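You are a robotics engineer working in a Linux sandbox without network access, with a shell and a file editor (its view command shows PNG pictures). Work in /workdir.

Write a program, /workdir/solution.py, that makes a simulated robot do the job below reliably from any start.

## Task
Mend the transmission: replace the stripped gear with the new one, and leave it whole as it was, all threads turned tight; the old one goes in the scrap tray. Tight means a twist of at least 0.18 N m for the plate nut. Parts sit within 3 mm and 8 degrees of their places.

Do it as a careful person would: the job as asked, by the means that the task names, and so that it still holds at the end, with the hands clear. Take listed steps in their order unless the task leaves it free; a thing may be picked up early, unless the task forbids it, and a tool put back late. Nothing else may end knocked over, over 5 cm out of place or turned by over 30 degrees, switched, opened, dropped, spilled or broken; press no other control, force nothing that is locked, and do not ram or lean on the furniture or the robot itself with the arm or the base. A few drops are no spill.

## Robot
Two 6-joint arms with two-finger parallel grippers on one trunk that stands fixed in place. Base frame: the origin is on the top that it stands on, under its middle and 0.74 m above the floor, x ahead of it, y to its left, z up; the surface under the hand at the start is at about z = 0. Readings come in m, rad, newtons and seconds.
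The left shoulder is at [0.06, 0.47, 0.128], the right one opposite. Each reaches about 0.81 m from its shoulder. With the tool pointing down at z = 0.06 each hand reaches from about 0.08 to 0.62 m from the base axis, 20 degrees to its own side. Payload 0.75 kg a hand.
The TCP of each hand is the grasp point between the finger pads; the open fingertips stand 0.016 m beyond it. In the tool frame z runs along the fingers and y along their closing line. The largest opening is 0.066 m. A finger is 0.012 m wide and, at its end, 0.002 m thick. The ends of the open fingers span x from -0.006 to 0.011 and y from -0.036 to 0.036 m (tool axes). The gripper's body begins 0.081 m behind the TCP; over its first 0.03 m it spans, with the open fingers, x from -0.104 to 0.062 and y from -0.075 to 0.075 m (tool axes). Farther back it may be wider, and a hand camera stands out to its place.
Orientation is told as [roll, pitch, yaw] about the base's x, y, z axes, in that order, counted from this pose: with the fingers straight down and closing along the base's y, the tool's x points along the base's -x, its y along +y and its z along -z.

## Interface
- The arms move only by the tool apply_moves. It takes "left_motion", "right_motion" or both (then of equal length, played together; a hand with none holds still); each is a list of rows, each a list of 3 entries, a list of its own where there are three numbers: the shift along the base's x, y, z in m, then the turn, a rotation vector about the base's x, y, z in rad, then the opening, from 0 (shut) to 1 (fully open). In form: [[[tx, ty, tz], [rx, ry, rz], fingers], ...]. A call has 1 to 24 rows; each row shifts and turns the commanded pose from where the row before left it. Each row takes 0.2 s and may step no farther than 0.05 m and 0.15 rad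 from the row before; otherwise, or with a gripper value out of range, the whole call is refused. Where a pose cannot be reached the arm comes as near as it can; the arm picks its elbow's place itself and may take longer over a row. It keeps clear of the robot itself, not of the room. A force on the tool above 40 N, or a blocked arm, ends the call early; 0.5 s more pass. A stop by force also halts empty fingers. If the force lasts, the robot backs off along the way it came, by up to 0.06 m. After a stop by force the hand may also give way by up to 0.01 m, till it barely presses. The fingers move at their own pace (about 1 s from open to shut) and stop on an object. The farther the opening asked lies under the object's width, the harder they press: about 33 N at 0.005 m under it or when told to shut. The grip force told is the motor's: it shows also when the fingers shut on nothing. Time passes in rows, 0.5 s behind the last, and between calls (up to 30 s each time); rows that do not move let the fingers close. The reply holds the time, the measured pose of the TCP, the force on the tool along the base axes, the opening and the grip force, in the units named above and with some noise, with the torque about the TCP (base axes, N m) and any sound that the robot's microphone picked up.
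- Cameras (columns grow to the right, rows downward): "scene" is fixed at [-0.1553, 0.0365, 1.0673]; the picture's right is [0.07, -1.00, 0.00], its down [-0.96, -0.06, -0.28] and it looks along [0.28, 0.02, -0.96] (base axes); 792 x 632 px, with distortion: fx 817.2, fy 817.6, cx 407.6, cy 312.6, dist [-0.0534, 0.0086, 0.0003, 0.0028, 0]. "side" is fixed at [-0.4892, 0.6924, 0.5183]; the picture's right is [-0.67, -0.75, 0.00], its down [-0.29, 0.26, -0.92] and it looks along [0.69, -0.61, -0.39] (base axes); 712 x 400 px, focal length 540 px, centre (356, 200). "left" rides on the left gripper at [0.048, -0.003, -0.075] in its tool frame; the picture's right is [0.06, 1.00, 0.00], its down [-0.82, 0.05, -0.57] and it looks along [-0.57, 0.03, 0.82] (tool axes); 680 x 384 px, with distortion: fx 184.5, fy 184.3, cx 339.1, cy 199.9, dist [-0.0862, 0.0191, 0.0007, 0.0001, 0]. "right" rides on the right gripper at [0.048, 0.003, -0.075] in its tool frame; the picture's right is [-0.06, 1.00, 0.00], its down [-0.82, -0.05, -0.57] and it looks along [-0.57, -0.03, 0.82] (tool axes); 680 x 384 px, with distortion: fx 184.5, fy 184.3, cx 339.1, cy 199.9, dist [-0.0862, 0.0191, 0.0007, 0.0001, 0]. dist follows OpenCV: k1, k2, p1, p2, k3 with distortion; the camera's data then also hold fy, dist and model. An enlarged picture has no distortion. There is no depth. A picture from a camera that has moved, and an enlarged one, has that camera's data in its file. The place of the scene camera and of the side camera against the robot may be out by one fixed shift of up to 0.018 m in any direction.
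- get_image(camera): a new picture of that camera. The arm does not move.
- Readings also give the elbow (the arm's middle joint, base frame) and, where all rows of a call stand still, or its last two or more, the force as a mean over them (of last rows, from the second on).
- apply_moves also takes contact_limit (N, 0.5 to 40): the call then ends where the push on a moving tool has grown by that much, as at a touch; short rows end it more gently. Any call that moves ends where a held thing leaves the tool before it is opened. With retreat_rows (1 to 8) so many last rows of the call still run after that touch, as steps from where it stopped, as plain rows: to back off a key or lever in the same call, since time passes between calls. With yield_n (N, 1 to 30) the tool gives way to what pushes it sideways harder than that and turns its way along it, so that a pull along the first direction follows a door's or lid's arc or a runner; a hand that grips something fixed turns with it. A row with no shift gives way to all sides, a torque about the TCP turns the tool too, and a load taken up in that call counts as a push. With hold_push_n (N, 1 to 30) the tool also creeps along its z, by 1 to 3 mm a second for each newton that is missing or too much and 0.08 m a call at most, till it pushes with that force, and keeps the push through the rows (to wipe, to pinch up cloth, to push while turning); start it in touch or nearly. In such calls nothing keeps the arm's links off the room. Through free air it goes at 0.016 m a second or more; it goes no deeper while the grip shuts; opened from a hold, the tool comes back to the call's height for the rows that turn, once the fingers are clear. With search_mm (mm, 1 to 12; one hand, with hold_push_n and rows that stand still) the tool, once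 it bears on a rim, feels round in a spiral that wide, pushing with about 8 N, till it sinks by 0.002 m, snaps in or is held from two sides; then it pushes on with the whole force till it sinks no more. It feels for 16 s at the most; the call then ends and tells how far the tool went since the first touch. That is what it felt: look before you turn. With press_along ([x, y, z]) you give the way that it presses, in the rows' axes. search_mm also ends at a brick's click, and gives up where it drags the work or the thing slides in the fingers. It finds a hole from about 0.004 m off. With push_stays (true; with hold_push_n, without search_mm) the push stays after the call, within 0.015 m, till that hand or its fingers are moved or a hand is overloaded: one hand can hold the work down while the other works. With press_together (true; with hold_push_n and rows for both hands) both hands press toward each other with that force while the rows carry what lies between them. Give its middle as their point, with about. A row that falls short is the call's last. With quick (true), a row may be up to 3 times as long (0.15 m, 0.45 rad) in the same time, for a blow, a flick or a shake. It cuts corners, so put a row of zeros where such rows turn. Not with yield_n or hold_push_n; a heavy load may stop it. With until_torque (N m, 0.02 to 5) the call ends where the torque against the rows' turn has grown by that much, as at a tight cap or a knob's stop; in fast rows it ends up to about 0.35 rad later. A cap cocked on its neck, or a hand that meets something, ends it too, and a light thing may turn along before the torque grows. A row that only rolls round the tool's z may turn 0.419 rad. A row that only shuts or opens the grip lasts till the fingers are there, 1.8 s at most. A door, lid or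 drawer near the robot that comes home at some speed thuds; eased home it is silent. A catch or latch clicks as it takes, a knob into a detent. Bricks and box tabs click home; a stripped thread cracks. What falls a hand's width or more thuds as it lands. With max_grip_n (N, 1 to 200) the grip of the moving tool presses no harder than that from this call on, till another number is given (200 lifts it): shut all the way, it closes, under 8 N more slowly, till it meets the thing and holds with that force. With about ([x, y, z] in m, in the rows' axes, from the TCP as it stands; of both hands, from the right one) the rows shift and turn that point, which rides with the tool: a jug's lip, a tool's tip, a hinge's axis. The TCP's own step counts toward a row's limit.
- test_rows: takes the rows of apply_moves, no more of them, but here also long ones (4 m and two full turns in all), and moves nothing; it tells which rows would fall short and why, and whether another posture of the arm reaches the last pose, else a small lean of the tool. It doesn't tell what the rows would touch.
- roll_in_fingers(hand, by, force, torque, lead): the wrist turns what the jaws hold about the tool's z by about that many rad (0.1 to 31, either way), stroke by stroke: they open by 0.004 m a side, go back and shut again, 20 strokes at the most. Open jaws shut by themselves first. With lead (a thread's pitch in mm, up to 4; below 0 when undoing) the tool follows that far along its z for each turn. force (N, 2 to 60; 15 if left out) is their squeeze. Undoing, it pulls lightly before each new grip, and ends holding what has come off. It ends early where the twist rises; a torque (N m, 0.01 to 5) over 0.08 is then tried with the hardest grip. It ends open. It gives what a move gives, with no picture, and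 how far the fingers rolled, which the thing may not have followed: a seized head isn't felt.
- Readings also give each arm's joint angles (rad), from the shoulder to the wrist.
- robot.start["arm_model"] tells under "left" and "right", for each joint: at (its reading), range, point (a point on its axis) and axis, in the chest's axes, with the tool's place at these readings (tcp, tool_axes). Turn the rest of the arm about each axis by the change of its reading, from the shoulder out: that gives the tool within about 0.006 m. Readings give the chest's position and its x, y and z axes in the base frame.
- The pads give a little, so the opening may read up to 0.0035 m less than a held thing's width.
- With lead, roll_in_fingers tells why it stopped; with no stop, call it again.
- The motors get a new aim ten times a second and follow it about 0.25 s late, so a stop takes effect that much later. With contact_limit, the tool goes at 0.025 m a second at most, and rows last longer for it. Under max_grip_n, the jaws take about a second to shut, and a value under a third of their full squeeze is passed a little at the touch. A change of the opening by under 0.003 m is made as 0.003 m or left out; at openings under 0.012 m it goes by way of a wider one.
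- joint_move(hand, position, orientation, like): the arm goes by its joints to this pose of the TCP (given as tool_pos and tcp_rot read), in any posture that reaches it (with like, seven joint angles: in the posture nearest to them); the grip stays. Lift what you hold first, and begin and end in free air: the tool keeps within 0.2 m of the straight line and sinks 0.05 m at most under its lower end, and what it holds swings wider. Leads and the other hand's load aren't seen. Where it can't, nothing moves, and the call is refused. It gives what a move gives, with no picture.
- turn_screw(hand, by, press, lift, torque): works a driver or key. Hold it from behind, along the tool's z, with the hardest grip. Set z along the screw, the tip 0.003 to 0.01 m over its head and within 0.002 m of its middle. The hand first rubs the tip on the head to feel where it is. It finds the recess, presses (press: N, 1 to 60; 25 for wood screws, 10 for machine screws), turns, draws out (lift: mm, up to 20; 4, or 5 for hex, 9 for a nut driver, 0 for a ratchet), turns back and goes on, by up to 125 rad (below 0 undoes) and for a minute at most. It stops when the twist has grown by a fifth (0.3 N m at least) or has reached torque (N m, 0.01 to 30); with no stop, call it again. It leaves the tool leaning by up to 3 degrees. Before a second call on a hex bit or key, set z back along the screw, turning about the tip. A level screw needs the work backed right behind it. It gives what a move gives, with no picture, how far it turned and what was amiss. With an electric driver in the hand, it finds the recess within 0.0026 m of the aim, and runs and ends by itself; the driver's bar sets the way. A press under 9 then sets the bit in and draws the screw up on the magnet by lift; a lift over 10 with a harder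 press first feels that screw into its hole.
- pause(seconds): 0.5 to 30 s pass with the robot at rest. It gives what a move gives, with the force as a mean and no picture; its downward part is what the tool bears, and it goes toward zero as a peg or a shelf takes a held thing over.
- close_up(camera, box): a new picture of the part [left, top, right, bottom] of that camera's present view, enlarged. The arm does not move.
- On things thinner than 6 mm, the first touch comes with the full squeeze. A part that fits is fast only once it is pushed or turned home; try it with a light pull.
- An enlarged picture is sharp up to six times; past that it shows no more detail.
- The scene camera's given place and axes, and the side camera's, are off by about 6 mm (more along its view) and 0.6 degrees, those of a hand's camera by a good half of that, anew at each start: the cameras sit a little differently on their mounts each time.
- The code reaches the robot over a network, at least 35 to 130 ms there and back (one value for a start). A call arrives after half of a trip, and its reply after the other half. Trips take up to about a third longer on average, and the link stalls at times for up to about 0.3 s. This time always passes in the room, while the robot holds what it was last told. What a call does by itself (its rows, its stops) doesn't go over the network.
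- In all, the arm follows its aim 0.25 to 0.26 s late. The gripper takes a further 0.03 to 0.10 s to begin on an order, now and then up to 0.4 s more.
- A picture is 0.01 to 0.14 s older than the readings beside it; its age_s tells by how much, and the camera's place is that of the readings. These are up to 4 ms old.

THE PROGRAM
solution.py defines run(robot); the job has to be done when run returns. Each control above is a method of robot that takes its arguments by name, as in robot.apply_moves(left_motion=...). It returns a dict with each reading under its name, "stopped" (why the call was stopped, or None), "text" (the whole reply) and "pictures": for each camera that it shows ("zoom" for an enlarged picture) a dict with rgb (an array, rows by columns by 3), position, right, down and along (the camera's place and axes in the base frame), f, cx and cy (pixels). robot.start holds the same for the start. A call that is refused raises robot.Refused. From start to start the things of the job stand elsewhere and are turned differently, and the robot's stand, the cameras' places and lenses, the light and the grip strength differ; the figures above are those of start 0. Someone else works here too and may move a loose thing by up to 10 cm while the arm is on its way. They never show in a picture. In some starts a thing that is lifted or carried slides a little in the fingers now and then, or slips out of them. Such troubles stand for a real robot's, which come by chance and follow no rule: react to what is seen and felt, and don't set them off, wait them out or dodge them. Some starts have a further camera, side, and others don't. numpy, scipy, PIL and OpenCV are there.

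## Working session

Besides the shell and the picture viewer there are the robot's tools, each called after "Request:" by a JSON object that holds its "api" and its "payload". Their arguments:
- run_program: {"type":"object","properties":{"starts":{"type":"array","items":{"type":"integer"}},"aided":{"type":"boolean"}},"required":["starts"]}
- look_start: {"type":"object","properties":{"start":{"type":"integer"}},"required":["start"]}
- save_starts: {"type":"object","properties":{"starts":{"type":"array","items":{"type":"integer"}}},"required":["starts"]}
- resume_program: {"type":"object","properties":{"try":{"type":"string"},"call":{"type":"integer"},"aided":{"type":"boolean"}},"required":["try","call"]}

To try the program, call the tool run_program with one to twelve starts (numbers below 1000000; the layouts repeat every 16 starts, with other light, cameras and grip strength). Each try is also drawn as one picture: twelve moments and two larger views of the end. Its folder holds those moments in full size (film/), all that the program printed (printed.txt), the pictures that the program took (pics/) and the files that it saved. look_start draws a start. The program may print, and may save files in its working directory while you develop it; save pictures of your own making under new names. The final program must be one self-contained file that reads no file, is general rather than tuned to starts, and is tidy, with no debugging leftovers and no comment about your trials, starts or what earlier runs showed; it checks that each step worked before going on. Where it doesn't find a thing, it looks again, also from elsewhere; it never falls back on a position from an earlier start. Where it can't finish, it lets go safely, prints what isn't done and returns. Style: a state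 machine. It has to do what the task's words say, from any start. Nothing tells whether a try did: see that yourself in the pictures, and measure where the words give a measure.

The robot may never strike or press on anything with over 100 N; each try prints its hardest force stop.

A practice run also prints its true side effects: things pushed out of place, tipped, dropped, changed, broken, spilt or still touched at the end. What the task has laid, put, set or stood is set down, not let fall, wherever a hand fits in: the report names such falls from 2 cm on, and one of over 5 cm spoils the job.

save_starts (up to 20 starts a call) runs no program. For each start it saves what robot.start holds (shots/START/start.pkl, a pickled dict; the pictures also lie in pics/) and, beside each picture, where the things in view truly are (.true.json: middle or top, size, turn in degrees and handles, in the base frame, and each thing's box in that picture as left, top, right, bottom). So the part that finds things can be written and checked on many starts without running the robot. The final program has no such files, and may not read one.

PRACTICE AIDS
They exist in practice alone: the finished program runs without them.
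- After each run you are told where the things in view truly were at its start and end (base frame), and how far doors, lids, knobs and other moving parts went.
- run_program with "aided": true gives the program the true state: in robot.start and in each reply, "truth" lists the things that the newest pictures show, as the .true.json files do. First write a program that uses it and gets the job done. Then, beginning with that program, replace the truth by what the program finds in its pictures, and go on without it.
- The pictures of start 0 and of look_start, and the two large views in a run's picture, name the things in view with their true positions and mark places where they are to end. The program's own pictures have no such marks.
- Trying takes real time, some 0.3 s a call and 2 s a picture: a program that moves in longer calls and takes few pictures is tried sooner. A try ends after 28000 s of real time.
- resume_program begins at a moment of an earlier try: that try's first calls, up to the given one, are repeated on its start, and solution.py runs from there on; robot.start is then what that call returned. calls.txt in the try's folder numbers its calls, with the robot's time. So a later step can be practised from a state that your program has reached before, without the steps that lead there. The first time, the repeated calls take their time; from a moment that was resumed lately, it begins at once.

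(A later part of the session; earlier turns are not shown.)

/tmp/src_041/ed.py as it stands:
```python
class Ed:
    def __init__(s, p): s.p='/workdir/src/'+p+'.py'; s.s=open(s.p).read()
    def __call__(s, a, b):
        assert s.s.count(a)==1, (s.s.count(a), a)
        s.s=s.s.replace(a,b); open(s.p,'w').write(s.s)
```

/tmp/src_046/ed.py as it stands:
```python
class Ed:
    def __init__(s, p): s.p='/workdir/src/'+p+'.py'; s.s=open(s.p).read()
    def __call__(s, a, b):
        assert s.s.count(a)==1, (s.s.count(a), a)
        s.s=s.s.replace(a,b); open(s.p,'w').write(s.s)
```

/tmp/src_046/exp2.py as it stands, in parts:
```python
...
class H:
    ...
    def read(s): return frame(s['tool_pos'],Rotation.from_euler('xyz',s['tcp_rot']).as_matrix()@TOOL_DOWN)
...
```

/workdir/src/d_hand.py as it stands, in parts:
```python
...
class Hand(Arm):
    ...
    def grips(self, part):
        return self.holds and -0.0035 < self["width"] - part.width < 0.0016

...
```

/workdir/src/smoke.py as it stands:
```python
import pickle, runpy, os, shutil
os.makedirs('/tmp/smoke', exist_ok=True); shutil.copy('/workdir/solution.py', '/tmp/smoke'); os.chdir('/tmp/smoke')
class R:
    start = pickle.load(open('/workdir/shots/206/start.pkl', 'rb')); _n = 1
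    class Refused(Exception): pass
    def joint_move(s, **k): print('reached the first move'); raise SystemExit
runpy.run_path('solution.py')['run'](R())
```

```bash
cd /workdir && sed -n '560,680p' runs/052_start101/log.txt | cut -c1-200; grep -n '!!!!!' runs/052_start101/log.txt | tail -20 | cut -c1-200
```

```text
===== 462 check_grasp output gear
463     sight_held output gear True share 0.94 n 178 strain 0.4 fits 1 0.8s grasp [ 0.1 -0.  18. ] [0.1 0.1 0. ] change [-0.1  0.2 -0.1 -0.2 -0.   0.7]
464 r check_grasp t591 [154.4  46.5 174.2] [-0.1 -0.4 84.5] load [154.5  46.5 156.2] [-0.  -0.2 84.6] lag [ 0.3 -1.1 22.1] F [1.5, 12.4, 1.3] Mz 0.02 w 0.0435 32.7 
465 r settle<check_grasp t592 [154.1  43.6 176.7] [-0.1  0.2 84.4] load [154.2  43.4 158.7] [ 0.   0.3 84.5] lag [ 0.8  0.1 20.3] F [0.4, 0.7, -2.9] Mz 0.0 w 0.0435 33.1 
466 r settle<check_grasp t592 [154.8  45.5 174.6] [-0.2 -0.3 84.4] load [154.9  45.5 156.6] [-0.2 -0.1 84.5] lag [0.6 0.6 3.8] F [0.2, 1.5, 1.4] Mz -0.03 w 0.0435 32.5 
DROP output gear [-0.5  0.2 -7.4 11.2]
467 r set_fingers<let_go<check_grasp t594 [154.9  45.5 175.1] [-0.2 -0.1 84.4] load [155.   45.4 157.1] [-0.2  0.  84.4] lag [ 0.8  0.9 13.3] F [-1.6, -5.0, -4.2] Mz -0.01 w 0.0565 0.3 
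!!!!! 467 check_grasp 
===== 467 recover output gear
468 r rise<recover t595 [155.9  46.9 191.4] [-0.5 -0.2 84.3] lag [0.1 0.6 7.1] F [-1.4, -10.7, -4.5] Mz -0.01 w 0.0565 0.1 
===== 468 choose output gear
===== 468 find output gear
469 r travel<find t596 [154.7  46.3 190.4] [-0.1 -0.  91.9] lag [-0.1 -2.4 18.3] F [1.1, 14.1, 4.3] Mz -0.03 w 0.0655 0.0 
470     sight_fixed  True share 0.81 n 253 strain 0.1 fits 1 0.0s moved [-0.2  0.   0.2] [-0.03 -0.02 -0.03]
471     pose_on_rig output gear True share 0.85 n 295 strain 3.7 fits 18 1.0s proud 48.8 [-11.3   2.5 107.8] [-0.4  0.2 48.8]
===== 471 choose output gear
===== 471 grip_on_rig output gear
472 r travel<grip_on_rig t598 [154.5  46.  190.4] [-0.1 -0.3 92.1] lag [ 1.  -2.6 18. ] F [1.9, 12.6, 4.2] Mz -0.03 w 0.0595 0.0 
473     sight_fixed  True share 0.81 n 232 strain 0.1 fits 1 0.0s moved [-0.  0. -0.] [ 0.01  0.01 -0.01]
474     pose_on_rig output gear True share 0.80 n 278 strain 3.7 fits 18 1.0s proud 48.9 [-11.3   2.5 107.8] [-0.4  0.2 48.9]
475 r grip_on_rig t600 [153.9  45.1 166.2] [-0.1 -0.2 92. ] lag [ 0.5 -0.4 16.8] F [1.0, 12.5, 3.4] Mz -0.01 w 0.0595 0.0 
476     sight_fixed  True share 0.72 n 192 strain 0.1 fits 1 0.0s moved [ 0.1 -0.1 -0.1] [0.01 0.04 0.01]
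477 r grip_on_rig t601 [154.9  45.1 156. ] [-0.2  0.1 91.9] lag [0.1 1.2 2.8] F [0.7, 1.8, 2.8] Mz 0.0 w 0.0595 0.1 
478 r settle<grip_on_rig t602 [154.2  46.  146.6] [ 0.   0.3 92. ] lag [0.5 0.9 2.9] F [-0.1, 2.2, 2.4] Mz 0.04 w 0.0595 0.2 
479 r set_fingers<shut_on<grip_on_rig t604 [152.9  46.3 145.7] [-0.   0.4 92. ] lag [ 2.2  0.6 12.7] F [0.5, 4.7, 2.0] Mz 0.0 w 0.0448 33.1 
===== 479 lift_off output gear
480 r lift_off t605 [153.   45.2 153.7] [-0.   0.7 91.9] load [153.   44.6 140.7] [-11.2   2.8 107.8] lag [ 0.7  2.2 16.8] F [-0.3, -5.1, -4.3] Mz 0.01 w 0.0448 33.1 
481 r lift_off t606 [153.   46.2 161.5] [-0.   0.4 92. ] load [153.   45.7 148.5] [-11.3   2.5 107.8] lag [0.4 2.  9.8] F [-1.1, -10.4, -3.9] Mz 0.0 w 0.0448 32.6 
482 r lift_off t608 [153.3  46.  167.4] [-0.2  0.4 91.9] load [153.3  45.5 154.5] [-11.4   2.5 107.8] lag [ 0.5  1.3 13.7] F [-0.3, -6.7, -4.1] Mz 0.0 w 0.0448 32.6 
===== 482 check_grasp output gear
483     sight_held output gear True share 0.94 n 177 strain 5.6 fits 1 0.9s grasp [ 0.4 -1.2 13. ] [-11.2   2.2  15.4] change [ 0.2  0.2 -0.4 -0.4 -1.1 -0.2]
===== 483 park output gear
484 r rise<travel<park t609 [153.2  44.9 187.2] [-0.2  0.3 91.9] load [154.4  44.4 174.2] [-11.4   2.5 107.4] lag [1.  2.  9.3] F [-1.0, -11.2, -5.1] Mz -0.01 w 0.0448 33.2 
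485 r travel<park t612 [ 139.3 -217.8  191.1] [ -0.   -0.  179.6] load [ 139.7 -216.6  178.1] [ -11.3    2.2 -164.9] lag [-0.4 -2.1  3.2] F [1.0, 4.7, 0.5] Mz -0.03 w 0.0448 32.3 
487 r set_down<park t614 [ 137.8 -218.8   47. ] [ 11.4   0.9 179.6] load [ 138.4 -220.2   34. ] [  -0.1    0.  -164.8] lag [ 0.2  0.3 -1. ] F [0.3, 0.7, 0.6] Mz -0.02 w 0.0448 32.6 
488     sight_held output gear True share 0.98 n 186 strain 0.0 fits 1 0.8s grasp [ 0.5 -1.2 12.9] [-11.3   2.1  15.5] change [-0.1 -0.1  0.  -0.1  0.   0. ]
489 r set_down<park t616 [ 137.9 -218.    22.2] [  11.6    0.9 -179.8] load [ 138.6 -219.5    9.3] [   0.1   -0.1 -164.2] lag [ 1.2 -0.8  0.1] F [-0.1, 0.9, 1.0] Mz -0.02 w 0.0448 32.9 
490 r settle<set_down<park t616 [ 138.5 -218.4   20.5] [  11.1    1.1 -179.6] load [ 139.3 -219.8    7.6] [  -0.3    0.3 -164. ] lag [0.8 0.3 1. ] F [-0.7, 1.4, 8.9] Mz -0.04 w 0.0447 32.6 
491 r set_down<park t618 [ 138.2 -218.4   20.3] [  11.1    1.1 -179.4] load [ 139.  -219.7    7.4] [  -0.3    0.3 -163.8] lag [ 0.2 -0.7 -7.2] F [-2.9, -7.3, 35.3] Mz -0.05 w 0.0447 32.3 
!!!!! 491 park the place for the output gear is not free
===== 491 recover output gear
492 r rise<recover t620 [ 136.3 -196.5  190.1] [  -0.1    0.  -179.1] load [ 136.8 -195.4  177.2] [ -11.4    2.2 -163.6] lag [ 0.4  2.9 11.2] F [0.1, 0.4, -4.9] Mz 0.02 w 0.0448 33.0 
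===== 492 park output gear
493 r travel<park t622 [ 129.  -147.9  189.3] [  0.3   0.3 129.8] load [ 130.2 -147.7  176.4] [-10.9   2.4 145.3] lag [-0.4  3.1  7.2] F [0.5, -3.6, -2.7] Mz 0.0 w 0.0448 32.8 
495 r set_down<park t624 [ 130.9 -150.8   47.2] [ 11.1   1.  130. ] load [ 130.4 -152.2   34.3] [ -0.4   0.1 145.6] lag [-0.1  2.7  1.2] F [-0.9, 1.1, 1.0] Mz 0.01 w 0.0448 32.7 
496     sight_held output gear True share 0.94 n 176 strain 0.0 fits 1 0.9s grasp [ 0.6 -1.2 12.9] [-11.3   2.3  15.5] change [ 0.1  0.1  0.1 -0.1  0.   0. ]
497 r set_down<park t626 [ 130.1 -149.6   23.3] [ 11.4   0.9 129.9] load [ 129.5 -151.1   10.4] [ -0.1   0.1 145.5] lag [-0.9  2.7  1.4] F [0.0, 0.5, 1.3] Mz 0.03 w 0.0448 32.4 
498 r settle<set_down<park t626 [ 129.4 -150.    20.8] [ 11.8   1.1 129.5] load [ 128.8 -151.6    7.9] [  0.4   0.1 145.2] lag [0.2 7.1 2. ] F [-0.3, -8.1, 7.8] Mz 0.02 w 0.0447 32.6 
499 r set_down<park t628 [ 129.1 -149.5   20.6] [ 11.9   0.8 129. ] load [ 128.4 -151.1    7.7] [  0.4  -0.2 144.6] lag [-0.1  4.6 -5.8] F [-1.1, -12.8, 28.8] Mz -0.12 w 0.0447 32.8 
!!!!! 499 park the place for the output gear is not free
===== 499 recover output gear
500 r rise<recover t630 [ 146.5 -130.8  191.3] [  0.   -0.2 129. ] load [ 147.8 -130.5  178.4] [-11.3   2.  144.5] lag [-0.3  2.1 13.7] F [1.1, 0.2, -4.9] Mz 0.02 w 0.0448 32.6 
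===== 500 park output gear
501 r travel<park t633 [ 120.6 -208.6  190.1] [-0.  -0.1 90. ] load [ 121.8 -209.2  177.2] [-11.3   2.2 105.5] lag [-1.4 -2.1  5.7] F [1.7, 4.3, 1.1] Mz -0.01 w 0.0448 32.9 
502 r travel<park t635 [ -11.5 -139.6  190.2] [  0.1   0.1 180. ] load [ -10.9 -138.5  177.3] [ -11.1    2.3 -164.5] lag [-2.4  4.   6.9] F [2.5, -5.4, -4.2] Mz -0.05 w 0.0448 33.2 
504 r set_down<park t637 [ -12.2 -137.5   47.5] [ 11.1   0.6 180. ] load [ -11.5 -138.8   34.6] [  -0.4   -0.2 -164.4] lag [-0.1  0.8  1.4] F [-1.3, 1.4, 1.6] Mz 0.03 w 0.0448 32.7 
505     sight_held output gear True share 0.96 n 181 strain 0.0 fits 1 0.9s grasp [ 0.6 -1.2 12.9] [-11.3   2.4  15.5] change [-0.   0.1  0.  -0.  -0.   0. ]
506 r set_down<park t638 [ -11.5 -138.9   23.7] [ 11.5   0.6 179.7] load [ -10.8 -140.3   10.9] [   0.    -0.2 -164.6] lag [-1.2  1.6  1. ] F [-0.6, 1.6, 0.9] Mz -0.02 w 0.0447 32.9 
507 r settle<set_down<park t639 [ -11.7 -138.7   21.2] [ 11.7   0.6 179.8] load [ -11.  -140.1    8.3] [   0.1   -0.2 -164.5] lag [-0.9  1.7 -0.4] F [-0.3, -2.1, 10.9] Mz 0.01 w 0.0447 33.1 
!!!!! 507 park the place for the output gear is not free
===== 507 recover output gear
243:!!!!! 222 check_grasp 
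271:!!!!! 241 check_grasp 
337:!!!!! 292 check_grasp 
369:!!!!! 315 check_grasp 
437:!!!!! 368 check_grasp 
466:!!!!! 388 check_grasp 
535:!!!!! 444 check_grasp 
567:!!!!! 467 check_grasp 
599:!!!!! 491 park the place for the output gear is not free
609:!!!!! 499 park the place for the output gear is not free
619:!!!!! 507 park the place for the output gear is not free
```

```bash
cd /workdir && cat src/d_hand.py; diff -r /tmp/src_046 src | grep -v '^Only' | head -150
```

```text
# --------------------------------------------------------------------------- hands

TIP = 0.016                        # the fingertips stand this far beyond the grasp point
FINGER_CORNER = np.array([0.0084, 0, TIP])
FINGER_BACK, FINGER_FRONT = np.array([0.192, 0.466, -1]), np.array([-0.354, 0.099, -1])


def finger_corners(opening, sign):
    near = FINGER_CORNER + sign * opening / 2 * EY
    return near, near - 0.01 * EX, near + sign * 0.0017 * EY, np.array([1, sign, 1])


def finger_edges(opening):
    edges = []
    for sign in (-1, 1):
        near, far, outer, mirror = finger_corners(opening - 0.0002, sign)
        back, front = FINGER_BACK * mirror, FINGER_FRONT * mirror
        edges += [line(near - 0.001 * EX, far + 0.001 * EX, sign * EY, DARK, 16),
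                  line(outer + 0.001 * back, outer + 0.018 * back, -EX, DARK, 20),
                  line(far + 0.001 * front, far + 0.018 * front, sign * EY, DARK, 20)]
    return np.vstack(edges)


def finger_hull(opening, sign):
    near, far, outer, mirror = finger_corners(opening, sign)
    return np.array([near, far, outer, outer + 0.08 * FINGER_BACK * mirror,
                     far + 0.08 * FINGER_FRONT * [1, 0, 1], far + 0.08 * np.array([-0.354, 0.466 * sign, -1])])


def finger_points(opening):
    return np.vstack([hull[[0, 1, 2, 2]] + t * (hull[[4, 4, 3, 5]] - hull[[1, 1, 2, 2]])
                      for hull in (finger_hull(opening, -1), finger_hull(opening, 1)) for t in np.linspace(0, 1, 9)])


def gripper_points(opening):
    """Points on the fingers, the camera and the underside of the gripper's body."""
    body = [[x, y, -0.079] for x in np.linspace(-0.104, 0.062, 13) for y in np.linspace(-0.075, 0.075, 11)]
    return np.vstack([finger_points(opening), body, oblong(0.035, 0.065, -0.02, 0.02, -0.06)])


class Hand(Arm):
    """An arm with its gripper, its camera and the part that it holds."""

    def __init__(self, robot, side):
        super().__init__(robot, side)
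        self.lens = View(robot.start["pictures"][side])
        self.mount = inv(self.reading()) @ self.lens.told
        self.part = self.grasp = self.blind = None
        self.calibrated = False
        self.outward = 1 if side == "left" else -1
        self.facing = -self.outward * 90 * DEG

    @property
    def camera(self):
        return self.pose @ self.mount

    @property
    def load(self):
        """The pose of the held part."""
        return self.pose @ self.grasp

    def aim(self, pose, facing, keyed=False):
        """The tool's pose that has the held part at this pose, turned so that the hand faces about this way."""
        yaw = yaw_of(self.load) + facing - heading(self.pose)
        if keyed:
            yaw += wrap(yaw_of(pose) - yaw, self.part.period)
        return upright(pose[:3, 3], yaw) @ inv(self.grasp)

    @property
    def holds(self):
        return self["width"] > 0.003 and self["finger_force"] > 3

    def grips(self, part):
        return self.holds and -0.0035 < self["width"] - part.width < 0.0016

    @property
    def sits_well(self):
        """Whether the held part is square to the fingers and deep enough between them."""
        return -self.grasp[2, 2] > np.cos(7 * DEG) and self.grasp[2, 3] < TIP + self.part.height - 0.003

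    def picture(self, points, grow=10):
        """An enlarged picture of these points, in which the fingers count as hidden."""
        self.lens.pose = self.camera
        box = self.lens.box_round(points, grow)
        if box is None or box[1] > 0.6 * self.lens.size[1]:
            raise Trouble(f"the {self.side} camera does not face what it should look at")
        box[3] = min(box[3], int(0.66 * self.lens.size[1]))
        view = View(self.robot.close_up(camera=self.side, box=box)["pictures"]["zoom"])
        view.pose = self.camera
        for sign in (-1, 1):
            view.cover(apply(inv(self.mount), finger_hull(self["width"], sign)), 5)
        return view

    def mask_load(self, view):
        if self.part:
            view.cover(apply(inv(self.mount) @ self.grasp, self.part.hull(0.0015)))
        return view

    def bench_picture(self, points):
        """A picture of the bench top, in which the load and the transmission count as hidden too."""
        view = self.mask_load(self.picture(points))
        view.cover(apply(inv(self.camera), self.blind))
        return view

    def calibrate_camera(self):
        """Finds the camera's place on the gripper from the outline of the fingers."""
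        edges = finger_edges(self["width"])
        view = self.picture(apply(self.pose, edges[:, :3]), 14)
        view.covered[:] = 0
        lever = adjoint(self.mount)
        fit = search_fit(view, fixed(edges), inv(self.mount), lever @ spread(0.25, 3.5) @ lever.T, 0.8)
        if fit.share > 0.6:
            self.mount = inv(fit.pose)
        return fit.share > 0.6

    def expect(self, pose, doubt=0.0):
        """A thing's pose in the camera, its covariance, and how it depends on the arm's filter."""
        H = -adjoint(inv(pose) @ self.pose) @ self.sensitivity()
        lever = adjoint(inv(pose) @ self.camera)
        return inv(self.camera) @ pose, H @ self.cov @ H.T + lever @ spread(0.08, 0.15) @ lever.T + doubt, H

    def sight_fixed(self, view, model, pose, doubt=0.0, tries=8, **options):
        """Corrects the arm's pose by a model that stands at this pose; gives the model's pose, or None."""
        prior, cov, H = self.expect(pose, doubt)
        fit = search_fit(view, model, prior, cov, 0.72, tries, **options)
        if fit.share < 0.55 or fit.count < 30:
            return None
        step, narrowed = fit.cautious()
        self.learn(H, cov, step, narrowed)
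        view.pose = self.camera
        return self.camera @ nudge(prior, step)

    def sight_lying(self, thing, pose, half):
        """The pose of a thing that stands upright within half of this pose (with 0: at it), or None."""
        reach = thing.hull(max(half, 0.008)).clip([-1, -1, 0], [1, 1, thing.height])
        view = self.bench_picture(apply(pose, reach))
        guesses = sweep(view, thing.face, pose[:3, 3], half, 0.0007, thing.turns(yaw_of(pose)), 3) if half else [pose]
        for guess in guesses:
            guess = polish(view, thing.edges, guess, 0.003, 8 * DEG * bool(thing.period))
            found = self.sight_fixed(view, thing.edges, guess, spread([0.3, 0.3, 3], [2, 2, thing.doubt]), 0)
            if found is not None:
                return upright([*found[:2, 3], pose[2, 3]], yaw_of(found))
        return None

    def sight_held(self, view=None):
        """Measures how the held part sits in the fingers; it may have slid."""
        part, load = self.part, self.load
        view = view or self.picture(apply(load, part.hull(0.008)))
        prior = inv(self.mount) @ self.grasp
        axes = adjoint(frame(R=self.grasp[:3, :3].T))
        fits = []
        for drop, doubt in ((0, 1), (0.003, 3), (0.006, 3), (-0.003, 3), (0.009, 3)):
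            cov = axes @ spread([0.7, 0.7 * doubt, 10], [1.2 * doubt, 0.5, 1.2 * doubt]) @ axes.T
            turn = min(part.period / 2, 30 * DEG if part.radius > 0.01 else 4 * DEG)
            guess = polish(view, part.edges, shifted(load, -drop * EZ), 0.005, turn)
            fits += [Fit(view, part.edges, prior, cov, inv(self.camera) @ guess)]
            if doubt > 1:
                fits += [Fit(view, part.edges, prior, cov, inv(self.camera) @ guess, reaches=(12, 9, 6, 4, 3, 2, 2))]
            fit = max(fits, key=lambda fit: fit.merit)
            if fit.share > 0.8:
                break
        if fit.share > 0.55 and fit.count > 20:
            self.grasp = self.mount @ fit.pose
            return True
        return False
diff -r /tmp/src_046/a_vision.py src/a_vision.py
40a41,44
> def tilt_of(T):
>     return np.arctan2(np.hypot(*T[2, :2]), T[2, 2])
> 
> 
diff -r /tmp/src_046/d_hand.py src/d_hand.py
79,83d78
<     def cocked(self):
<         """Whether the held part is caught by the wrong faces, or much higher by one finger than by the other."""
<         return not self.grips(self.part) or abs(self.grasp[1, 2]) > np.sin(12 * DEG)
< 
<     @property
diff -r /tmp/src_046/f_job.py src/f_job.py
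10a11,12
> ASLANT = 5 * DEG         # a part that tilts more is not down on its shaft
> ASKEW = 12 * DEG         # a load that tilts more cannot be laid down flat
120,130c122,136
<         if best:
<             return bench.seat(part, (view.pose @ best.pose)[2, 3])
<         return self.perch_of(part, view) if part.name == "plate" else None
< 
<     def perch_of(self, plate, view):
<         """The pose of the plate where it hangs aslant on the output shaft; None if it does not."""
<         for swivel in np.radians([0, -25, 25, -50, 50]):
<             perch = self.bench.rig.pose @ upright([0, OUT_SHAFT, STUD_TOP - 0.004], swivel) @ frame(-OUT_SHAFT * EY)
<             fit = search_fit(view, plate.edges, inv(view.pose) @ perch, spread([6, 8, 10], [4, 3, 7]), 0.8, 16)
<             if fit.share > 0.7 and fit.count > 60:
<                 return view.pose @ fit.pose
---
>         return bench.seat(part, (view.pose @ best.pose)[2, 3]) if best else self.perch_of(part, view)
> 
>     def perch_of(self, part, view):
>         """The pose of a part that hangs aslant on the tip or the shoulder of its shaft; None if it does not."""
>         def model(eye):
>             return np.vstack([part.face, part.edges(eye)])
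>         shaft, tops, doubt = np.zeros(3), sorted({part.entry, part.clear}), spread([12, 12, 10], [2.5, 2.5, 3])
>         if part.name == "plate":
>             shaft, tops, doubt = OUT_SHAFT * EY, [STUD_TOP], spread([6, 8, 10], [4, 3, 7])
>         for top, swivel in product(tops, np.radians([0, -22, 22, -45, 45])):
>             if abs(swivel) <= part.period / 2:
>                 perch = self.bench.seat(part, top - 0.004) @ upright(shaft, swivel) @ frame(-shaft)
>                 fit = search_fit(view, model, inv(view.pose) @ perch, doubt, 0.8, 16)
>                 if fit.share > 0.7 and fit.count > 40:
>                     return view.pose @ fit.pose
243c249
<         if self.hand.cocked:
---
>         if not self.hand.grips(self.part) or tilt_of(self.hand.load) > ASKEW:
269c275
<         if not hand.grips(part):
---
>         if not (hand.grips(part) or tilt_of(pose) > ASLANT and hand.holds and hand["width"] > 0.8 * part.width):
283c289
<             facing, seat = facing + wrap(yaw_of(found) - yaw_of(seat)), found
---
>             facing, seat = yaw_of(found) + part.heading if part.name == "plate" else facing, found
287c293
<         droop = part.half[0] * abs(seat[2, 0])
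---
>         droop = part.width / 2 * np.sin(tilt_of(seat))
291c297
<         if part.swing:
---
>         if part.swing and tilt_of(seat) < ASLANT:
366c372
<         if not self.hand.grips(self.part):
---
>         if not self.hand.holds:
557c563,565
<         return self.shed if hand.cocked else self.scrap if part.name == "old gear" else self.park
---
>         if not hand.grips(part) or self.failed == self.shed:
>             return self.shed
>         return self.scrap if part.name == "old gear" else self.park
```

```bash
cd /workdir && python3 - <<'E'
exec(open('/workdir/src/ed.py').read()); rep=Ed('f_job')
rep('''        if not hand.grips(part) or self.failed == self.shed:
            return self.shed
''','''        awkward = self.failed in (self.park, self.scrap) and not hand.sits_well
        if awkward or self.failed == self.shed or not hand.grips(part):
            return self.shed
''')
E
cat src/exp13.py; cat src/e_bench.py; cat mk.sh
```

```text
_cg = Job.check_grasp
DONE = {}
def check_grasp(job):
    nxt = _cg(job); hand, part = job.hand, job.part
    if job.mending or part.swing or part.name == "keeper" or DONE.get(part.name, 0) >= 2 or nxt == job.shed or hand.load[2, 3] < 0.1: return nxt
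    DONE[part.name] = DONE.get(part.name, 0) + 1; job.troubles = 0
    x, y, yaw = RNG[0].normal(0, [1.5, 1.5, 3.5]); up = RNG[0].uniform(0.004, 0.02)
    pose = nudge(job.bench.seat(part, part.clear + up), np.r_[0, 0, yaw * DEG, x * MM, y * MM, 0])
    goal = hand.aim(pose, heading(hand.pose) + yaw * DEG)
    hand.move(goal, 0.01); hand.settle(goal, tries=2)
    say('DROP', part.name, np.round([x, y, yaw, up * 1e3], 1)); job.let_go('lost')
    raise Probe()
class Probe(Trouble): pass
Job.check_grasp = check_grasp
RNG = []
_print = print
def print(*a, **k):
    if k or not str(a[0]).endswith('check_grasp: '): _print(*a, **k)
def body(robot):
    RNG.append(np.random.default_rng(int(robot.start['pictures']['left']['rgb'].sum()) % 100000)); fresh(robot)
STOP = lambda job, name: job.mending or job.troubles > 3
run = guarded(body)


# --------------------------------------------------------------------------- the bench
# Obstacles are upright prisms: x, y, yaw, the two half sides of a rectangle, a radius round it, top.

CELL, CELLS = 0.005, 90
TRUNK = [0, 0, 0, 0, 0, 0.055, 1]
TRAY_FLOOR = 0.004
ANY_WAY, LEANS = np.arange(-120, 121, 10) * DEG, np.radians([0, 15, 28, 40, -15, -28])


def gaps(points, prisms):
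    """The least distance from each set of points to these prisms."""
    x, y, yaw, a, b, radius, top = np.transpose(prisms)
    d = (points[..., :1] - x + 1j * (points[..., 1:2] - y)) * np.exp(-1j * yaw)
    u, v = np.abs(d.real) - a, np.abs(d.imag) - b
    side = np.hypot(u.clip(0), v.clip(0)) + np.maximum(u, v).clip(None, 0) - radius
    return np.maximum(side, points[..., 2:] - top).min((-1, -2))


def grip_pose(part, pose, facing, above=0.0, lean=0.0):
    """The tool's pose at a part, or so far back from it; a lean tilts the gripper's body the way that it faces."""
    tips = tool(pose[:3, 3] + (part.tips + 0.003 * max(lean, -3 * lean)) * EZ, facing)
    return tips @ frame(0.006 * lean * EX, rot(lean * EY)) @ frame(-(TIP + above) * EZ)


def wide_enough(part):
    return min(part.width + 0.016, FULL_OPENING)


class Bench:
    """What is known of the workplace, and where there is room in it."""

    def __init__(self, hands):
        self.parts, self.tray = make_parts(), make_tray()
        self.rig = make_rig(self.fitted)
        self.bare = np.zeros((2 * CELLS + 1,) * 2, bool)
        self.blocked = [TRUNK] + [[*hand.points[0, :2], 0, 0, 0, radius, top]
                                  for hand in hands for radius, top in ((0.11, 0.04), (0.085, 1))]

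    @property
    def fitted(self):
        return [part for part in self.parts.values() if part.place == "rig"]

    def seat(self, part, foot=None):
        """The part's pose in the transmission, or at this height over its seat."""
        return self.rig.pose @ upright([0, part.y, foot or part.foot], 0 if part.name == "plate" else 90 * DEG)

    def heading(self, part):
        return yaw_of(self.rig.pose) + part.heading

    def note_bare(self, view):
        """Marks where this picture shows nothing but the bench top."""
        rgb, shown = view.on_level(np.zeros(3), CELLS, CELL)
        if shown.any():
            odd = channels(rgb)[..., :DARK] - np.median(channels(rgb[shown])[:, :DARK], 0)
            self.bare |= shown & (np.abs(odd).max(-1) < 0.18)

    def obstacles(self, part):
        """All that is in the way of a hand that takes or lays this part."""
        rig, tray = self.rig.pose, self.tray.pose
        prisms = self.blocked + [self.rig.prism(rig), [*rig[:2, 3], yaw_of(rig), 0.03, 0.128, 0, 0.01]]
        prisms += [[*apply(rig, [x, y, 0])[:2], 0, 0, 0, radius + 0.003, top] for x, y, radius, _, top in POSTS]
        prisms += [other.prism(self.seat(other)) for other in self.fitted]
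        prisms += [other.prism(other.pose) for other in self.parts.values()
                   if other.place == "table" and other is not part]
        if part.name != "old gear":
            return prisms + [self.tray.prism(tray)]
        a, b = np.add(self.tray.half, 0.002)
        return prisms + [[*apply(tray, [x, y, 0])[:2], yaw_of(tray), a - abs(x), b - abs(y), 0.003, self.tray.height]
                         for x, y in ((a, 0), (-a, 0), (0, b), (0, -b))]

    def risk(self, points, prisms):
        """Grows as these points come near obstacles, leave the bare top or go beyond the transmission."""
        u, v = np.moveaxis((points[..., :2] / CELL).round().astype(int).clip(-CELLS, CELLS) + CELLS, -1, 0)
        beyond = (points[..., 0].max(-1) - self.rig.pose[0, 3] - 0.08).clip(0)
        gap = gaps(points, prisms)
        return (60 * (0.025 - gap).clip(0)) ** 2 + 8 * (gap < 0.001) + 0.3 * (~self.bare[v, u]).mean(-1) + 4 * beyond

    def roomiest(self, hand, part, places, turns, leans, prisms, cost=0.0, liked=np.nan):
        """For each lean, the place and heading with most room for the open gripper; the best of them first."""
        ways = []
        for lean in leans:
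            choices = []
            for facing in hand.facing + np.array(turns):
                shape = apply(grip_pose(part, np.eye(4), facing, 0, lean), gripper_points(wide_enough(part)))
                risks = cost + self.risk(places[:, None] + shape, prisms) + 0.2 * abs(facing - hand.facing)
                risks += 5 * abs(lean) ** 0.5 - np.isclose(facing, liked)
                choices += [(risk, facing, *place) for risk, place in zip(risks, places)]
            for risk, facing, *place in sorted(choices)[:300]:
                if hand.reaches(grip_pose(part, upright(place), facing, 0, lean)):
                    ways.append((risk, upright(place), facing, lean))
                    break
        if not ways:
            raise Trouble(f"the {hand.side} arm reaches no place for the {part.name}")
        return [way[1:] for way in sorted(ways, key=lambda way: way[0])]

    def ways_to_grip(self, hand, part):
        """A part is best taken as it was laid down, so that it goes back the same way round."""
        turns = [turn for turn in ANY_WAY if all(abs(wrap(hand.facing + turn - h)) > 25 * DEG for h in part.shunned)]
        if part.name == "plate":
            turns = [wrap(yaw_of(part.pose) + part.heading - hand.facing)]
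        return self.roomiest(hand, part, part.pose[None, :3, 3], turns or ANY_WAY, LEANS, self.obstacles(part),
                             liked=part.spot[1] if part.spot else np.nan)

    def spot_in_tray(self, hand, part):
        places = apply(self.tray.pose, [[x, y, TRAY_FLOOR] for x in (-0.008, 0, 0.008) for y in (-0.008, 0, 0.008)])
        prisms = self.obstacles(part)
        cost = self.risk(places[:, None] + part.hull(), prisms)
        return self.roomiest(hand, part, places, ANY_WAY, [0], prisms, cost)[0][:2]

    def spot_on_table(self, hand, part, lean=0.0):
        """A place on this hand's side where the part can be laid and taken up again.

        What comes off before the plate goes to the back, so that nothing has to be carried over it.
        """
        waiting = [other for other in self.parts.values() if other.spot and other is not part]
        prisms = self.obstacles(part) + [other.prism(other.spot[0]) for other in waiting]
        x, y = np.meshgrid(np.arange(max(part.radius, 0.02) - 0.045, 0.2, 0.01), np.arange(0.12, 0.36, 0.01))
        places = np.c_[x.ravel(), hand.outward * y.ravel(), 0 * x.ravel()]
        liked = [0.06 - 0.07 * np.sign(part.foot - self.parts["plate"].foot), hand.outward * 0.22, 0]
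        cost = self.risk(places[:, None] + part.hull(), prisms) + 2 * np.linalg.norm(places - liked, axis=1)
        cost += (60 * (0.195 - np.hypot(*(places - hand.points[0])[:, :2].T)).clip(0)) ** 2
        for other in waiting:
            fingers = apply(grip_pose(other, *other.spot), finger_points(wide_enough(other)))
            cost += (60 * (0.02 - gaps(fingers - places[:, None], [part.prism(np.eye(4))])).clip(0)) ** 2
        turns = [0] if part.name == "plate" else np.radians([0, 40, -40, -hand.outward * 90])
        return self.roomiest(hand, part, places, turns, [lean], prisms, cost)[0][:2]
#!/bin/bash
# mk.sh [extra...]: dev build; mk.sh final: the plain program
cd /workdir; P="src/a_vision.py src/b_arm.py src/c_models.py src/d_hand.py src/e_bench.py src/f_job.py"
if [ "$1" = final ]; then cat $P > solution.py; else cat $P src/dev.py "$@" > solution.py; fi
python3 -m py_compile solution.py && wc -l solution.py
```

```bash
cd /workdir && cat src/b_arm.py
```

```text
# --------------------------------------------------------------------------- arms

TOOL_DOWN = np.diag([-1.0, 1, -1])
JOINTS = [0, 1, 3, 4, 5, 6]
FULL_OPENING = 0.066
TOUCH, SIDE_TOUCH = 9.0, 19.0                            # more force than friction alone shows
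PASSING = np.radians([0.1, 0.15, 0.15, 0.3, 0.3, 0.3])   # joint errors that change with posture and load

# A soft joint needs its aim to lead it: to bear the arm's weight (sag) and to overcome its friction
# (slack). Both have a fixed part and a part that grows with each metre of lever.
SAG = np.radians([[0, 0.5, 0.1, 0, 0, 0], [0, 3.1, 2, 0, 0, 0]])
SLACK = np.radians([[0.14, 0.3, 0.42, 0.14, 0.22, 0.16], [0, 1, 0, 0, 0, 0]])
STIFFNESS = np.array([480.0, 480, 480, 80, 80, 80])      # N m per rad of lead


class Trouble(Exception):
    """A step did not go as it should."""


def tool(p, yaw):
    return frame(p, rot(yaw * EZ) @ TOOL_DOWN)


def heading(T):
    return yaw_of(T[:3, :3] @ TOOL_DOWN)


class Arm:
    """One arm, steered joint by joint so that its friction can be led.

    Its poses are true ones: the readings corrected by steady and by passing joint offsets and
    by a shift of the base, which a Kalman filter learns from the hand camera's pictures.
    """

    def __init__(self, robot, side):
        self.robot, self.side, self.reply = robot, side, robot.start
        model, chest = robot.start["arm_model"][side], np.array(robot.start["chest position"])
        self.zero, self.limits, self.points, axes = (
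            np.array(model[key])[JOINTS] for key in ("at", "range", "point", "axis"))
        self.points = self.points + chest
        self.axes = axes / np.linalg.norm(axes, axis=1, keepdims=True)
        self.home = frame(model["tcp"] + chest, Rotation.from_matrix(np.transpose(model["tool_axes"])).as_matrix())
        self.passing, self.steady, self.base = np.zeros(6), np.zeros(6), np.eye(4)
        self.cov = np.diag(np.r_[PASSING, np.radians([1.2, 1, 1, 3, 3, 3, 2]), 10 * MM, 10 * MM, 1.5 * MM] ** 2)
        self.drift, self.friction = np.zeros(6), np.ones(6)
        self.opening, self.q = FULL_OPENING, self.zero
        self.take_reply(robot.start)
        self.command, self.adrift = self.reading(), True

    def __getitem__(self, name):
        return self.reply[f"{self.side}_{name}"]

    def reading(self):
        return frame(self["tool_pos"], Rotation.from_euler("xyz", self["tcp_rot"]).as_matrix() @ TOOL_DOWN)

    def take_reply(self, reply):
        self.reply, before = reply, self.q
        q = np.array(self["joint angles"])[JOINTS]
        T, J = self.chain(q)
        J = J[3:]
        self.q = q + J.T @ np.linalg.solve(J @ J.T + 0.09 * np.eye(3), between(T, self.reading())[3:])
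        kept = np.exp(-np.linalg.norm(self.q - before) / 0.8 - 0.02)
        self.passing = kept * self.passing
        self.cov[:6] *= kept
        self.cov[:, :6] *= kept
        self.cov[:6, :6] += np.diag((1 - kept ** 2) * PASSING ** 2)

    # ----- kinematics

    def chain(self, q):
        """The tool's pose at these joint angles, and the Jacobian in the tool's axes."""
        G, axes, points = np.eye(4), [], []
        for axis, point, R in zip(self.axes, self.points, rot(self.axes * (q - self.zero)[:, None])):
            axes.append(G[:3, :3] @ axis)
            points.append(apply(G, point))
            G = G @ frame(point - R @ point, R)
        T = G @ self.home
        return T, np.c_[axes @ T[:3, :3], np.cross(axes, T[:3, 3] - points) @ T[:3, :3]].T

    @property
    def offsets(self):
        return self.steady + self.passing

    def pose_at(self, q):
        return self.base @ self.chain(q + self.offsets)[0]

    @property
    def pose(self):
        return self.pose_at(self.q)

    def solve(self, T, q=None):
        """The joint angles for a true pose, nearest to q or else with the elbow up; None if out of reach."""
        goal, fresh = inv(self.base) @ T, q is None
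        if fresh:
            ahead, aim = self.home[:2, 3] - self.points[0, :2], goal[:2, 3] - self.points[0, :2]
            swing = wrap(np.arctan2(*aim[::-1]) - np.arctan2(*ahead[::-1])) * self.axes[0, 2]
            q = np.array([self.zero[0] + swing, 0.3, 1.6, 0, 1.25, 0]) - self.offsets
            q[5] += wrap(heading(goal) - heading(self.chain(q + self.offsets)[0])) * np.sign(self.axes[5, 2])
        for _ in range(25):
            now, J = self.chain(q + self.offsets)
            miss = between(now, goal)
            if np.abs(miss).max() < 1e-6:
                if fresh:
                    q[5] = wrap(q[5])
                room = np.minimum(q - self.limits[:, 0], self.limits[:, 1] - q)
                return q if room.min() > 0.04 and room[2] > 0.12 else None
            step = np.linalg.solve(J.T @ J + 1e-7 * np.eye(6), J.T @ miss)
            q = q + step * min(1, 0.3 / np.abs(step).max())
        return None

    def reaches(self, T):
        """Whether the arm gets to this pose with its elbow bent and its wrist not wound up."""
        q = self.solve(T)
        return q is not None and q[2] > 40 * DEG and abs(q[5]) < 160 * DEG

    # ----- calibration

    def sensitivity(self):
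        """How the tool's true pose changes with the filter's state."""
        T, J = self.chain(self.q + self.offsets)
        return np.c_[J, J, adjoint(inv(T))[:, 2:]]

    def learn(self, H, spread_before, change, spread_after):
        """Takes in a measurement that moved a quantity H @ state and narrowed its spread."""
        gain = self.cov @ H.T @ np.linalg.inv(spread_before)
        x = gain @ change
        self.passing, self.steady = self.passing + x[:6], self.steady + x[6:12]
        self.base = nudge(self.base, np.r_[0, 0, x[12:]])
        self.cov = self.cov - gain @ (spread_before - spread_after) @ gain.T

    def doubt(self):
        """Opens the filter to new pictures again."""
        self.cov[6:12, 6:12] += np.diag(PASSING ** 2)

    # ----- motion

    def row(self, T):
        """The row that takes the commanded pose to T, in the four decimals that the robot takes."""
        shift, turn = T[:3, 3] - self.command[:3, 3], rotvec(T[:3, :3] @ self.command[:3, :3].T)
        return [shift.round(4).tolist(), turn.round(4).tolist(), float(self.opening / FULL_OPENING)]

    def allowed(self, goal):
        """Whether the robot would go straight to this pose, rather than stop short to keep clear of itself."""
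        q = self.solve(goal)
        if q is None:
            return False
        row = self.row(self.chain(self.aims(q))[0])
        return "fall short" not in self.robot.test_rows(**{f"{self.side}_motion": [row]})["text"]

    def play(self, joint_rows, openings=None, **options):
        """Sends these joint aims as rows; tells whether they all ran."""
        rows = []
        for q, self.opening in zip(joint_rows, openings or [self.opening] * len(joint_rows)):
            rows.append(self.row(self.chain(q)[0]))
            self.command = frame(self.command[:3, 3] + rows[-1][0], rot(rows[-1][1]) @ self.command[:3, :3])
        if any(np.linalg.norm(shift) > 0.049 or np.linalg.norm(turn) > 0.147 for shift, turn, _ in rows):
            options["quick"] = True
        while rows:
            self.take_reply(self.robot.apply_moves(**{f"{self.side}_motion": rows[:24]}, **options))
            rows = rows[24:]
            if self.reply["stopped"] or "out of reach" in self.reply["text"]:
                # The arm holds on where it is, and the lead that bears its weight is only roughly known.
                self.command, self.adrift = self.chain(self.rest)[0], True
                return False
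        return True

    def resync(self):
        """Makes sure of the commanded pose after a call that ended early. For free air only."""
        self.drift = np.zeros(6)
        T = self.chain(self.rest)[0]
        angles = Rotation.from_matrix(T[:3, :3] @ TOOL_DOWN).as_euler("xyz")
        self.take_reply(self.robot.joint_move(hand=self.side, position=T[:3, 3].tolist(),
                                              orientation=angles.tolist(), like=list(self["joint angles"])))
        self.command, self.adrift = T, False

    def path(self, goal, pace, level):
        """Joint angles along the way to a pose, pace metres apart: straight, but rising and falling with level(xy)."""
        end = self.solve(goal)
        if end is None:
            raise Trouble(f"the {self.side} arm cannot reach {goal[:3, 3].round(3)}")
        start, roll = self.pose, np.r_[np.zeros(5), end[5] - self.q[5]]
        x = between(start, self.pose_at(end - roll))
        n = int(max(np.linalg.norm(x[3:]) / pace, np.linalg.norm(x[:3]) / 0.1, abs(roll[5]) / 0.3)) + 1
        q, way = self.q, [self.q]
        for t in np.arange(1, n + 1) / n:
            pose = nudge(start, t * x)
            pose[2, 3] += level(pose[:2, 3]) - (1 - t) * level(start[:2, 3]) - t * level(goal[:2, 3])
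            q = self.solve(pose, q)
            if q is None:
                q = self.q + t * (end - roll - self.q)
            way.append(q + t * roll)
        return np.array(way)

    def lever(self, q):
        """How fast each joint lifts the tool."""
        T, J = self.chain(q + self.offsets)
        return J[3:].T @ T[2, :3]

    def aims(self, q, direction=0, push=0.0):
        """The aims that bring joints moving in this direction to q, and press down there with so many newtons."""
        lever = self.lever(q)
        slack = self.friction * (SLACK[0] + SLACK[1] * np.abs(lever))
        return q + self.drift + SAG[0] + SAG[1] * lever + slack * direction - push * lever / STIFFNESS

    @property
    def rest(self):
        return self.aims(self.q)

    @property
    def pushed(self):
        """The upward force on the tool."""
        return self["contact_force"][2]

    @property
    def touches(self):
        return abs(self.pushed) > TOUCH or np.hypot(*self["contact_force"][:2]) > SIDE_TOUCH

    def move(self, goal, pace=0.035, free=True, push=0.0, level=lambda xy: 0):
        """Goes to a pose. In free air the joints' lead is learnt; push adds a downward force."""
        way = self.path(goal, pace, level)
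        J = self.chain(way[-1] + self.offsets)[1]
        lever = np.maximum(np.linalg.norm(J[3:], axis=0), 0.05)
        travel = np.ptp(way, axis=0) * lever
        far = travel.max() > 0.03
        moving = travel > np.array([0.9, 0.9, 0.9, 0, 0, 0.3]) * MM
        if not far:
            # Stiff joints with little to do stay as they are; the wrist makes up for them.
            weighted = J / np.array([DEG, DEG, DEG, 0.3 * MM, 0.3 * MM, MM])[:, None]
            change = np.where(moving, 0, way[0] - way[-1])
            change[moving] = -np.linalg.lstsq(weighted[:, moving], weighted @ change, rcond=None)[0]
            way = way + np.linspace(0, 1, len(way))[:, None] * change
            moving &= np.abs(way[-1] - way[0]) * lever > 0.15 * MM
        direction = np.sign(np.diff(way, axis=0)) * moving
        if not self.play(list(map(self.aims, way[1:], direction, np.linspace(0, push, len(way))[1:]))):
            raise Trouble(f"the {self.side} arm was stopped: {self.reply['stopped'] or 'out of reach'}")
        if free and not self.touches:
            short = ((way[-1] - self.q) * moving).clip(-0.02, 0.02)
            self.drift = (self.drift + 0.5 * short).clip(-1.5 * DEG, 1.5 * DEG)
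            if not far:
                self.friction = (self.friction + 0.15 * short * direction[-1] / SLACK.sum(0)).clip(0.6, 1.6)

    def miss(self, goal):
        """How far the tool is from a pose: sideways, in height and in angle."""
        T = self.pose
        d = T[:3, 3] - goal[:3, 3]
        return np.hypot(*d[:2]), abs(d[2]), np.linalg.norm(between(goal, T)[:3])

    def settle(self, goal, sideways=0.7 * MM, height=1.5 * MM, angle=0.8 * DEG, tries=6):
        """Corrects the pose until it is this near the goal or the tool touches something."""
        for _ in range(tries):
            if np.all(np.less(self.miss(goal), (sideways, height, angle))) or self.touches:
                break
            self.move(goal)

    def lower_until_touch(self):
        while self.pushed < TOUCH and self.pose[2, 3] > 0.018:
            self.move(shifted(self.pose, -0.006 * EZ), free=False)

    def twist(self, angle, push=0.0, step=0.4, **options):
        """Turns the tool about its own axis, anticlockwise from above; tells whether it got all the way."""
        rest = self.aims(self.q, push=push)
        turns = np.linspace(0, angle, int(abs(angle) / step) + 2)[1:] * np.sign(self.axes[5, 2])
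        return self.play([rest + turn * np.eye(6)[5] for turn in turns], **options)

    def lifts(self):
        """Pulls lightly; tells whether the held part comes up."""
        before = self.pose
        self.move(shifted(before, 0.005 * EZ), 0.003, free=False)
        return self.pose[2, 3] - before[2, 3] > 0.003

    def press(self, force):
        """Presses down harder and harder, until something snaps in or the push reads this much."""
        q = self.q
        for push in range(12, 80, 6):
            if not self.play([self.aims(q, push=push)] * 2) or "snap" in self.reply["text"] or self.pushed > force:
                break
        self.play([self.aims(q)] * 3)

    def torque_up(self, torque):
        """Turns clockwise in small steps until the twist reads this much; tells whether it about did."""
        peak = 0.0
        for step in range(20):
            self.twist(-0.085, step=0.045)
            peak = max(peak, self["moment"][2])
            if peak > torque or (step > 5 and peak < 0.3 * torque):
                break
        return peak > 0.8 * torque

    def jiggle(self, push=12.0):
        """Presses down while the wrist circles and rocks, so that a part finds its way past a chamfer."""
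        rest = self.aims(self.q, push=push)
        self.play([rest + min(t / 3, 1) * DEG * np.array([0, 0, 0, 1.2 * np.cos(t), 1.2 * np.sin(t), 3 * np.sin(2 * t)])
                   for t in np.arange(1, 15) * 0.9] + [rest])

    def set_fingers(self, opening):
        """Lets the joints rest, then opens or shuts the fingers."""
        self.play([self.rest] * 4, [self.opening] * 2 + [np.clip(opening, 0, FULL_OPENING)] * 2)
```

```bash
cd /workdir && ./mk.sh src/exp13.py && python3 src/smoke.py | tail -3
```

```text
1892 solution.py
reached the first move
calls 1 real 0 s
```

Request:
{"api": "run_program", "payload": {"starts": [101], "aided": true}}

```text
start 101: the program ran to its end; ended at 447 s after 344 calls; force stops 0; side effects: gearbox pulley on the floor; picture: runs/053_start101/film.png
truly, at the start (base frame, m): lower sleeve middle [0.14, 0.036, 0.077], turned -90.0 degrees; new gear middle [0.008, 0.297, 0.006], turned -91.0 degrees; brass pinion middle [0.14, 0.074, 0.094], turned -90.0 degrees; output gear middle [0.14, 0.036, 0.09], turned -90.0 degrees; gear spacer middle [0.14, 0.036, 0.102], turned -90.0 degrees; bearing plate middle [0.14, 0.06, 0.112], turned -90.0 degrees; output pulley middle [0.14, 0.036, 0.126], turned -90.0 degrees; plate nut middle [0.14, 0.146, 0.127], turned -90.0 degrees; plate nut middle [0.14, -0.026, 0.127], turned -90.0 degrees; shaft keeper middle [0.14, 0.036, 0.144], turned -90.0 degrees; stripped gear middle [0.14, 0.074, 0.076], turned -90.0 degrees; scrap tray top [0.225, -0.22, 0.004], turned -90.0 degrees; leaflet middle [0.299, 0.317, 0.133], turned -89.0 degrees; scrap tray middle [0.225, -0.22, 0.013], turned -90.0 degrees; pine blank middle [0.4, -0.24, 0.01], turned 91.0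 degrees; cordless driver middle [0.533, 0.188, 0.028], turned 90.0 degrees
truly, at the end (base frame, m): lower sleeve middle [0.14, 0.036, 0.077], turned -90.0 degrees; new gear middle [0.008, 0.297, 0.006], turned -91.0 degrees; brass pinion middle [0.14, 0.074, 0.094], turned -90.0 degrees; output gear middle [0.14, 0.036, 0.09], turned -90.0 degrees; gear spacer middle [0.14, 0.036, 0.102], turned -90.0 degrees; bearing plate middle [0.14, 0.06, 0.112], turned -90.0 degrees; output pulley middle [-0.179, 0.448, -0.731], turned 88.0 degrees; plate nut middle [-0.025, 0.212, 0.01], turned 179.0 degrees; plate nut middle [-0.046, -0.204, 0.01], turned 47.0 degrees; shaft keeper middle [0.112, -0.3, 0.008], turned -92.0 degrees; stripped gear middle [0.14, 0.074, 0.076], turned -90.0 degrees; scrap tray top [0.225, -0.22, 0.004], turned -90.0 degrees; leaflet middle [0.299, 0.317, 0.133], turned -89.0 degrees; scrap tray middle [0.225, -0.22, 0.013], turned -90.0 degrees; pine blank middle [0.4, -0.24, 0.01], turned 91.0 degrees; wood screw middle [0.57, -0.09, 0.076], turned to 0.0 degrees (shut 0.0, open 3240.0)
truly, parts that move: wood screw turns from 0 (shut) to 3240 (open) degrees: 0 at the start, 0 to 0 on the way, 0 at the end; driver chuck turns from 0 (shut) to 360 (open) degrees: 0 at the start, 0 to 0 on the way, 0 at the end
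find: the pulley is not to be seen
find: the pulley is not to be seen
find: the pulley is not to be seen
calls 345 real 456 s
```

```bash
cd /workdir && ./mk.sh final && python3 src/smoke.py | tail -2; awk 'length>120' solution.py | wc -l; grep -n 'say(\|import os\|open(\|truth\|pickle\|imwrite' solution.py; md5sum solution.py; cp solution.py /tmp/solution_054.py; rm -rf /tmp/src_054; cp -r src /tmp/src_054; python3 -m pyflakes solution.py 2>&1 | head
```

```text
1747 solution.py
reached the first move
0
050272e77fd9de34d936b9b7cb539fb6  solution.py
python3.13: No module named pyflakes
```

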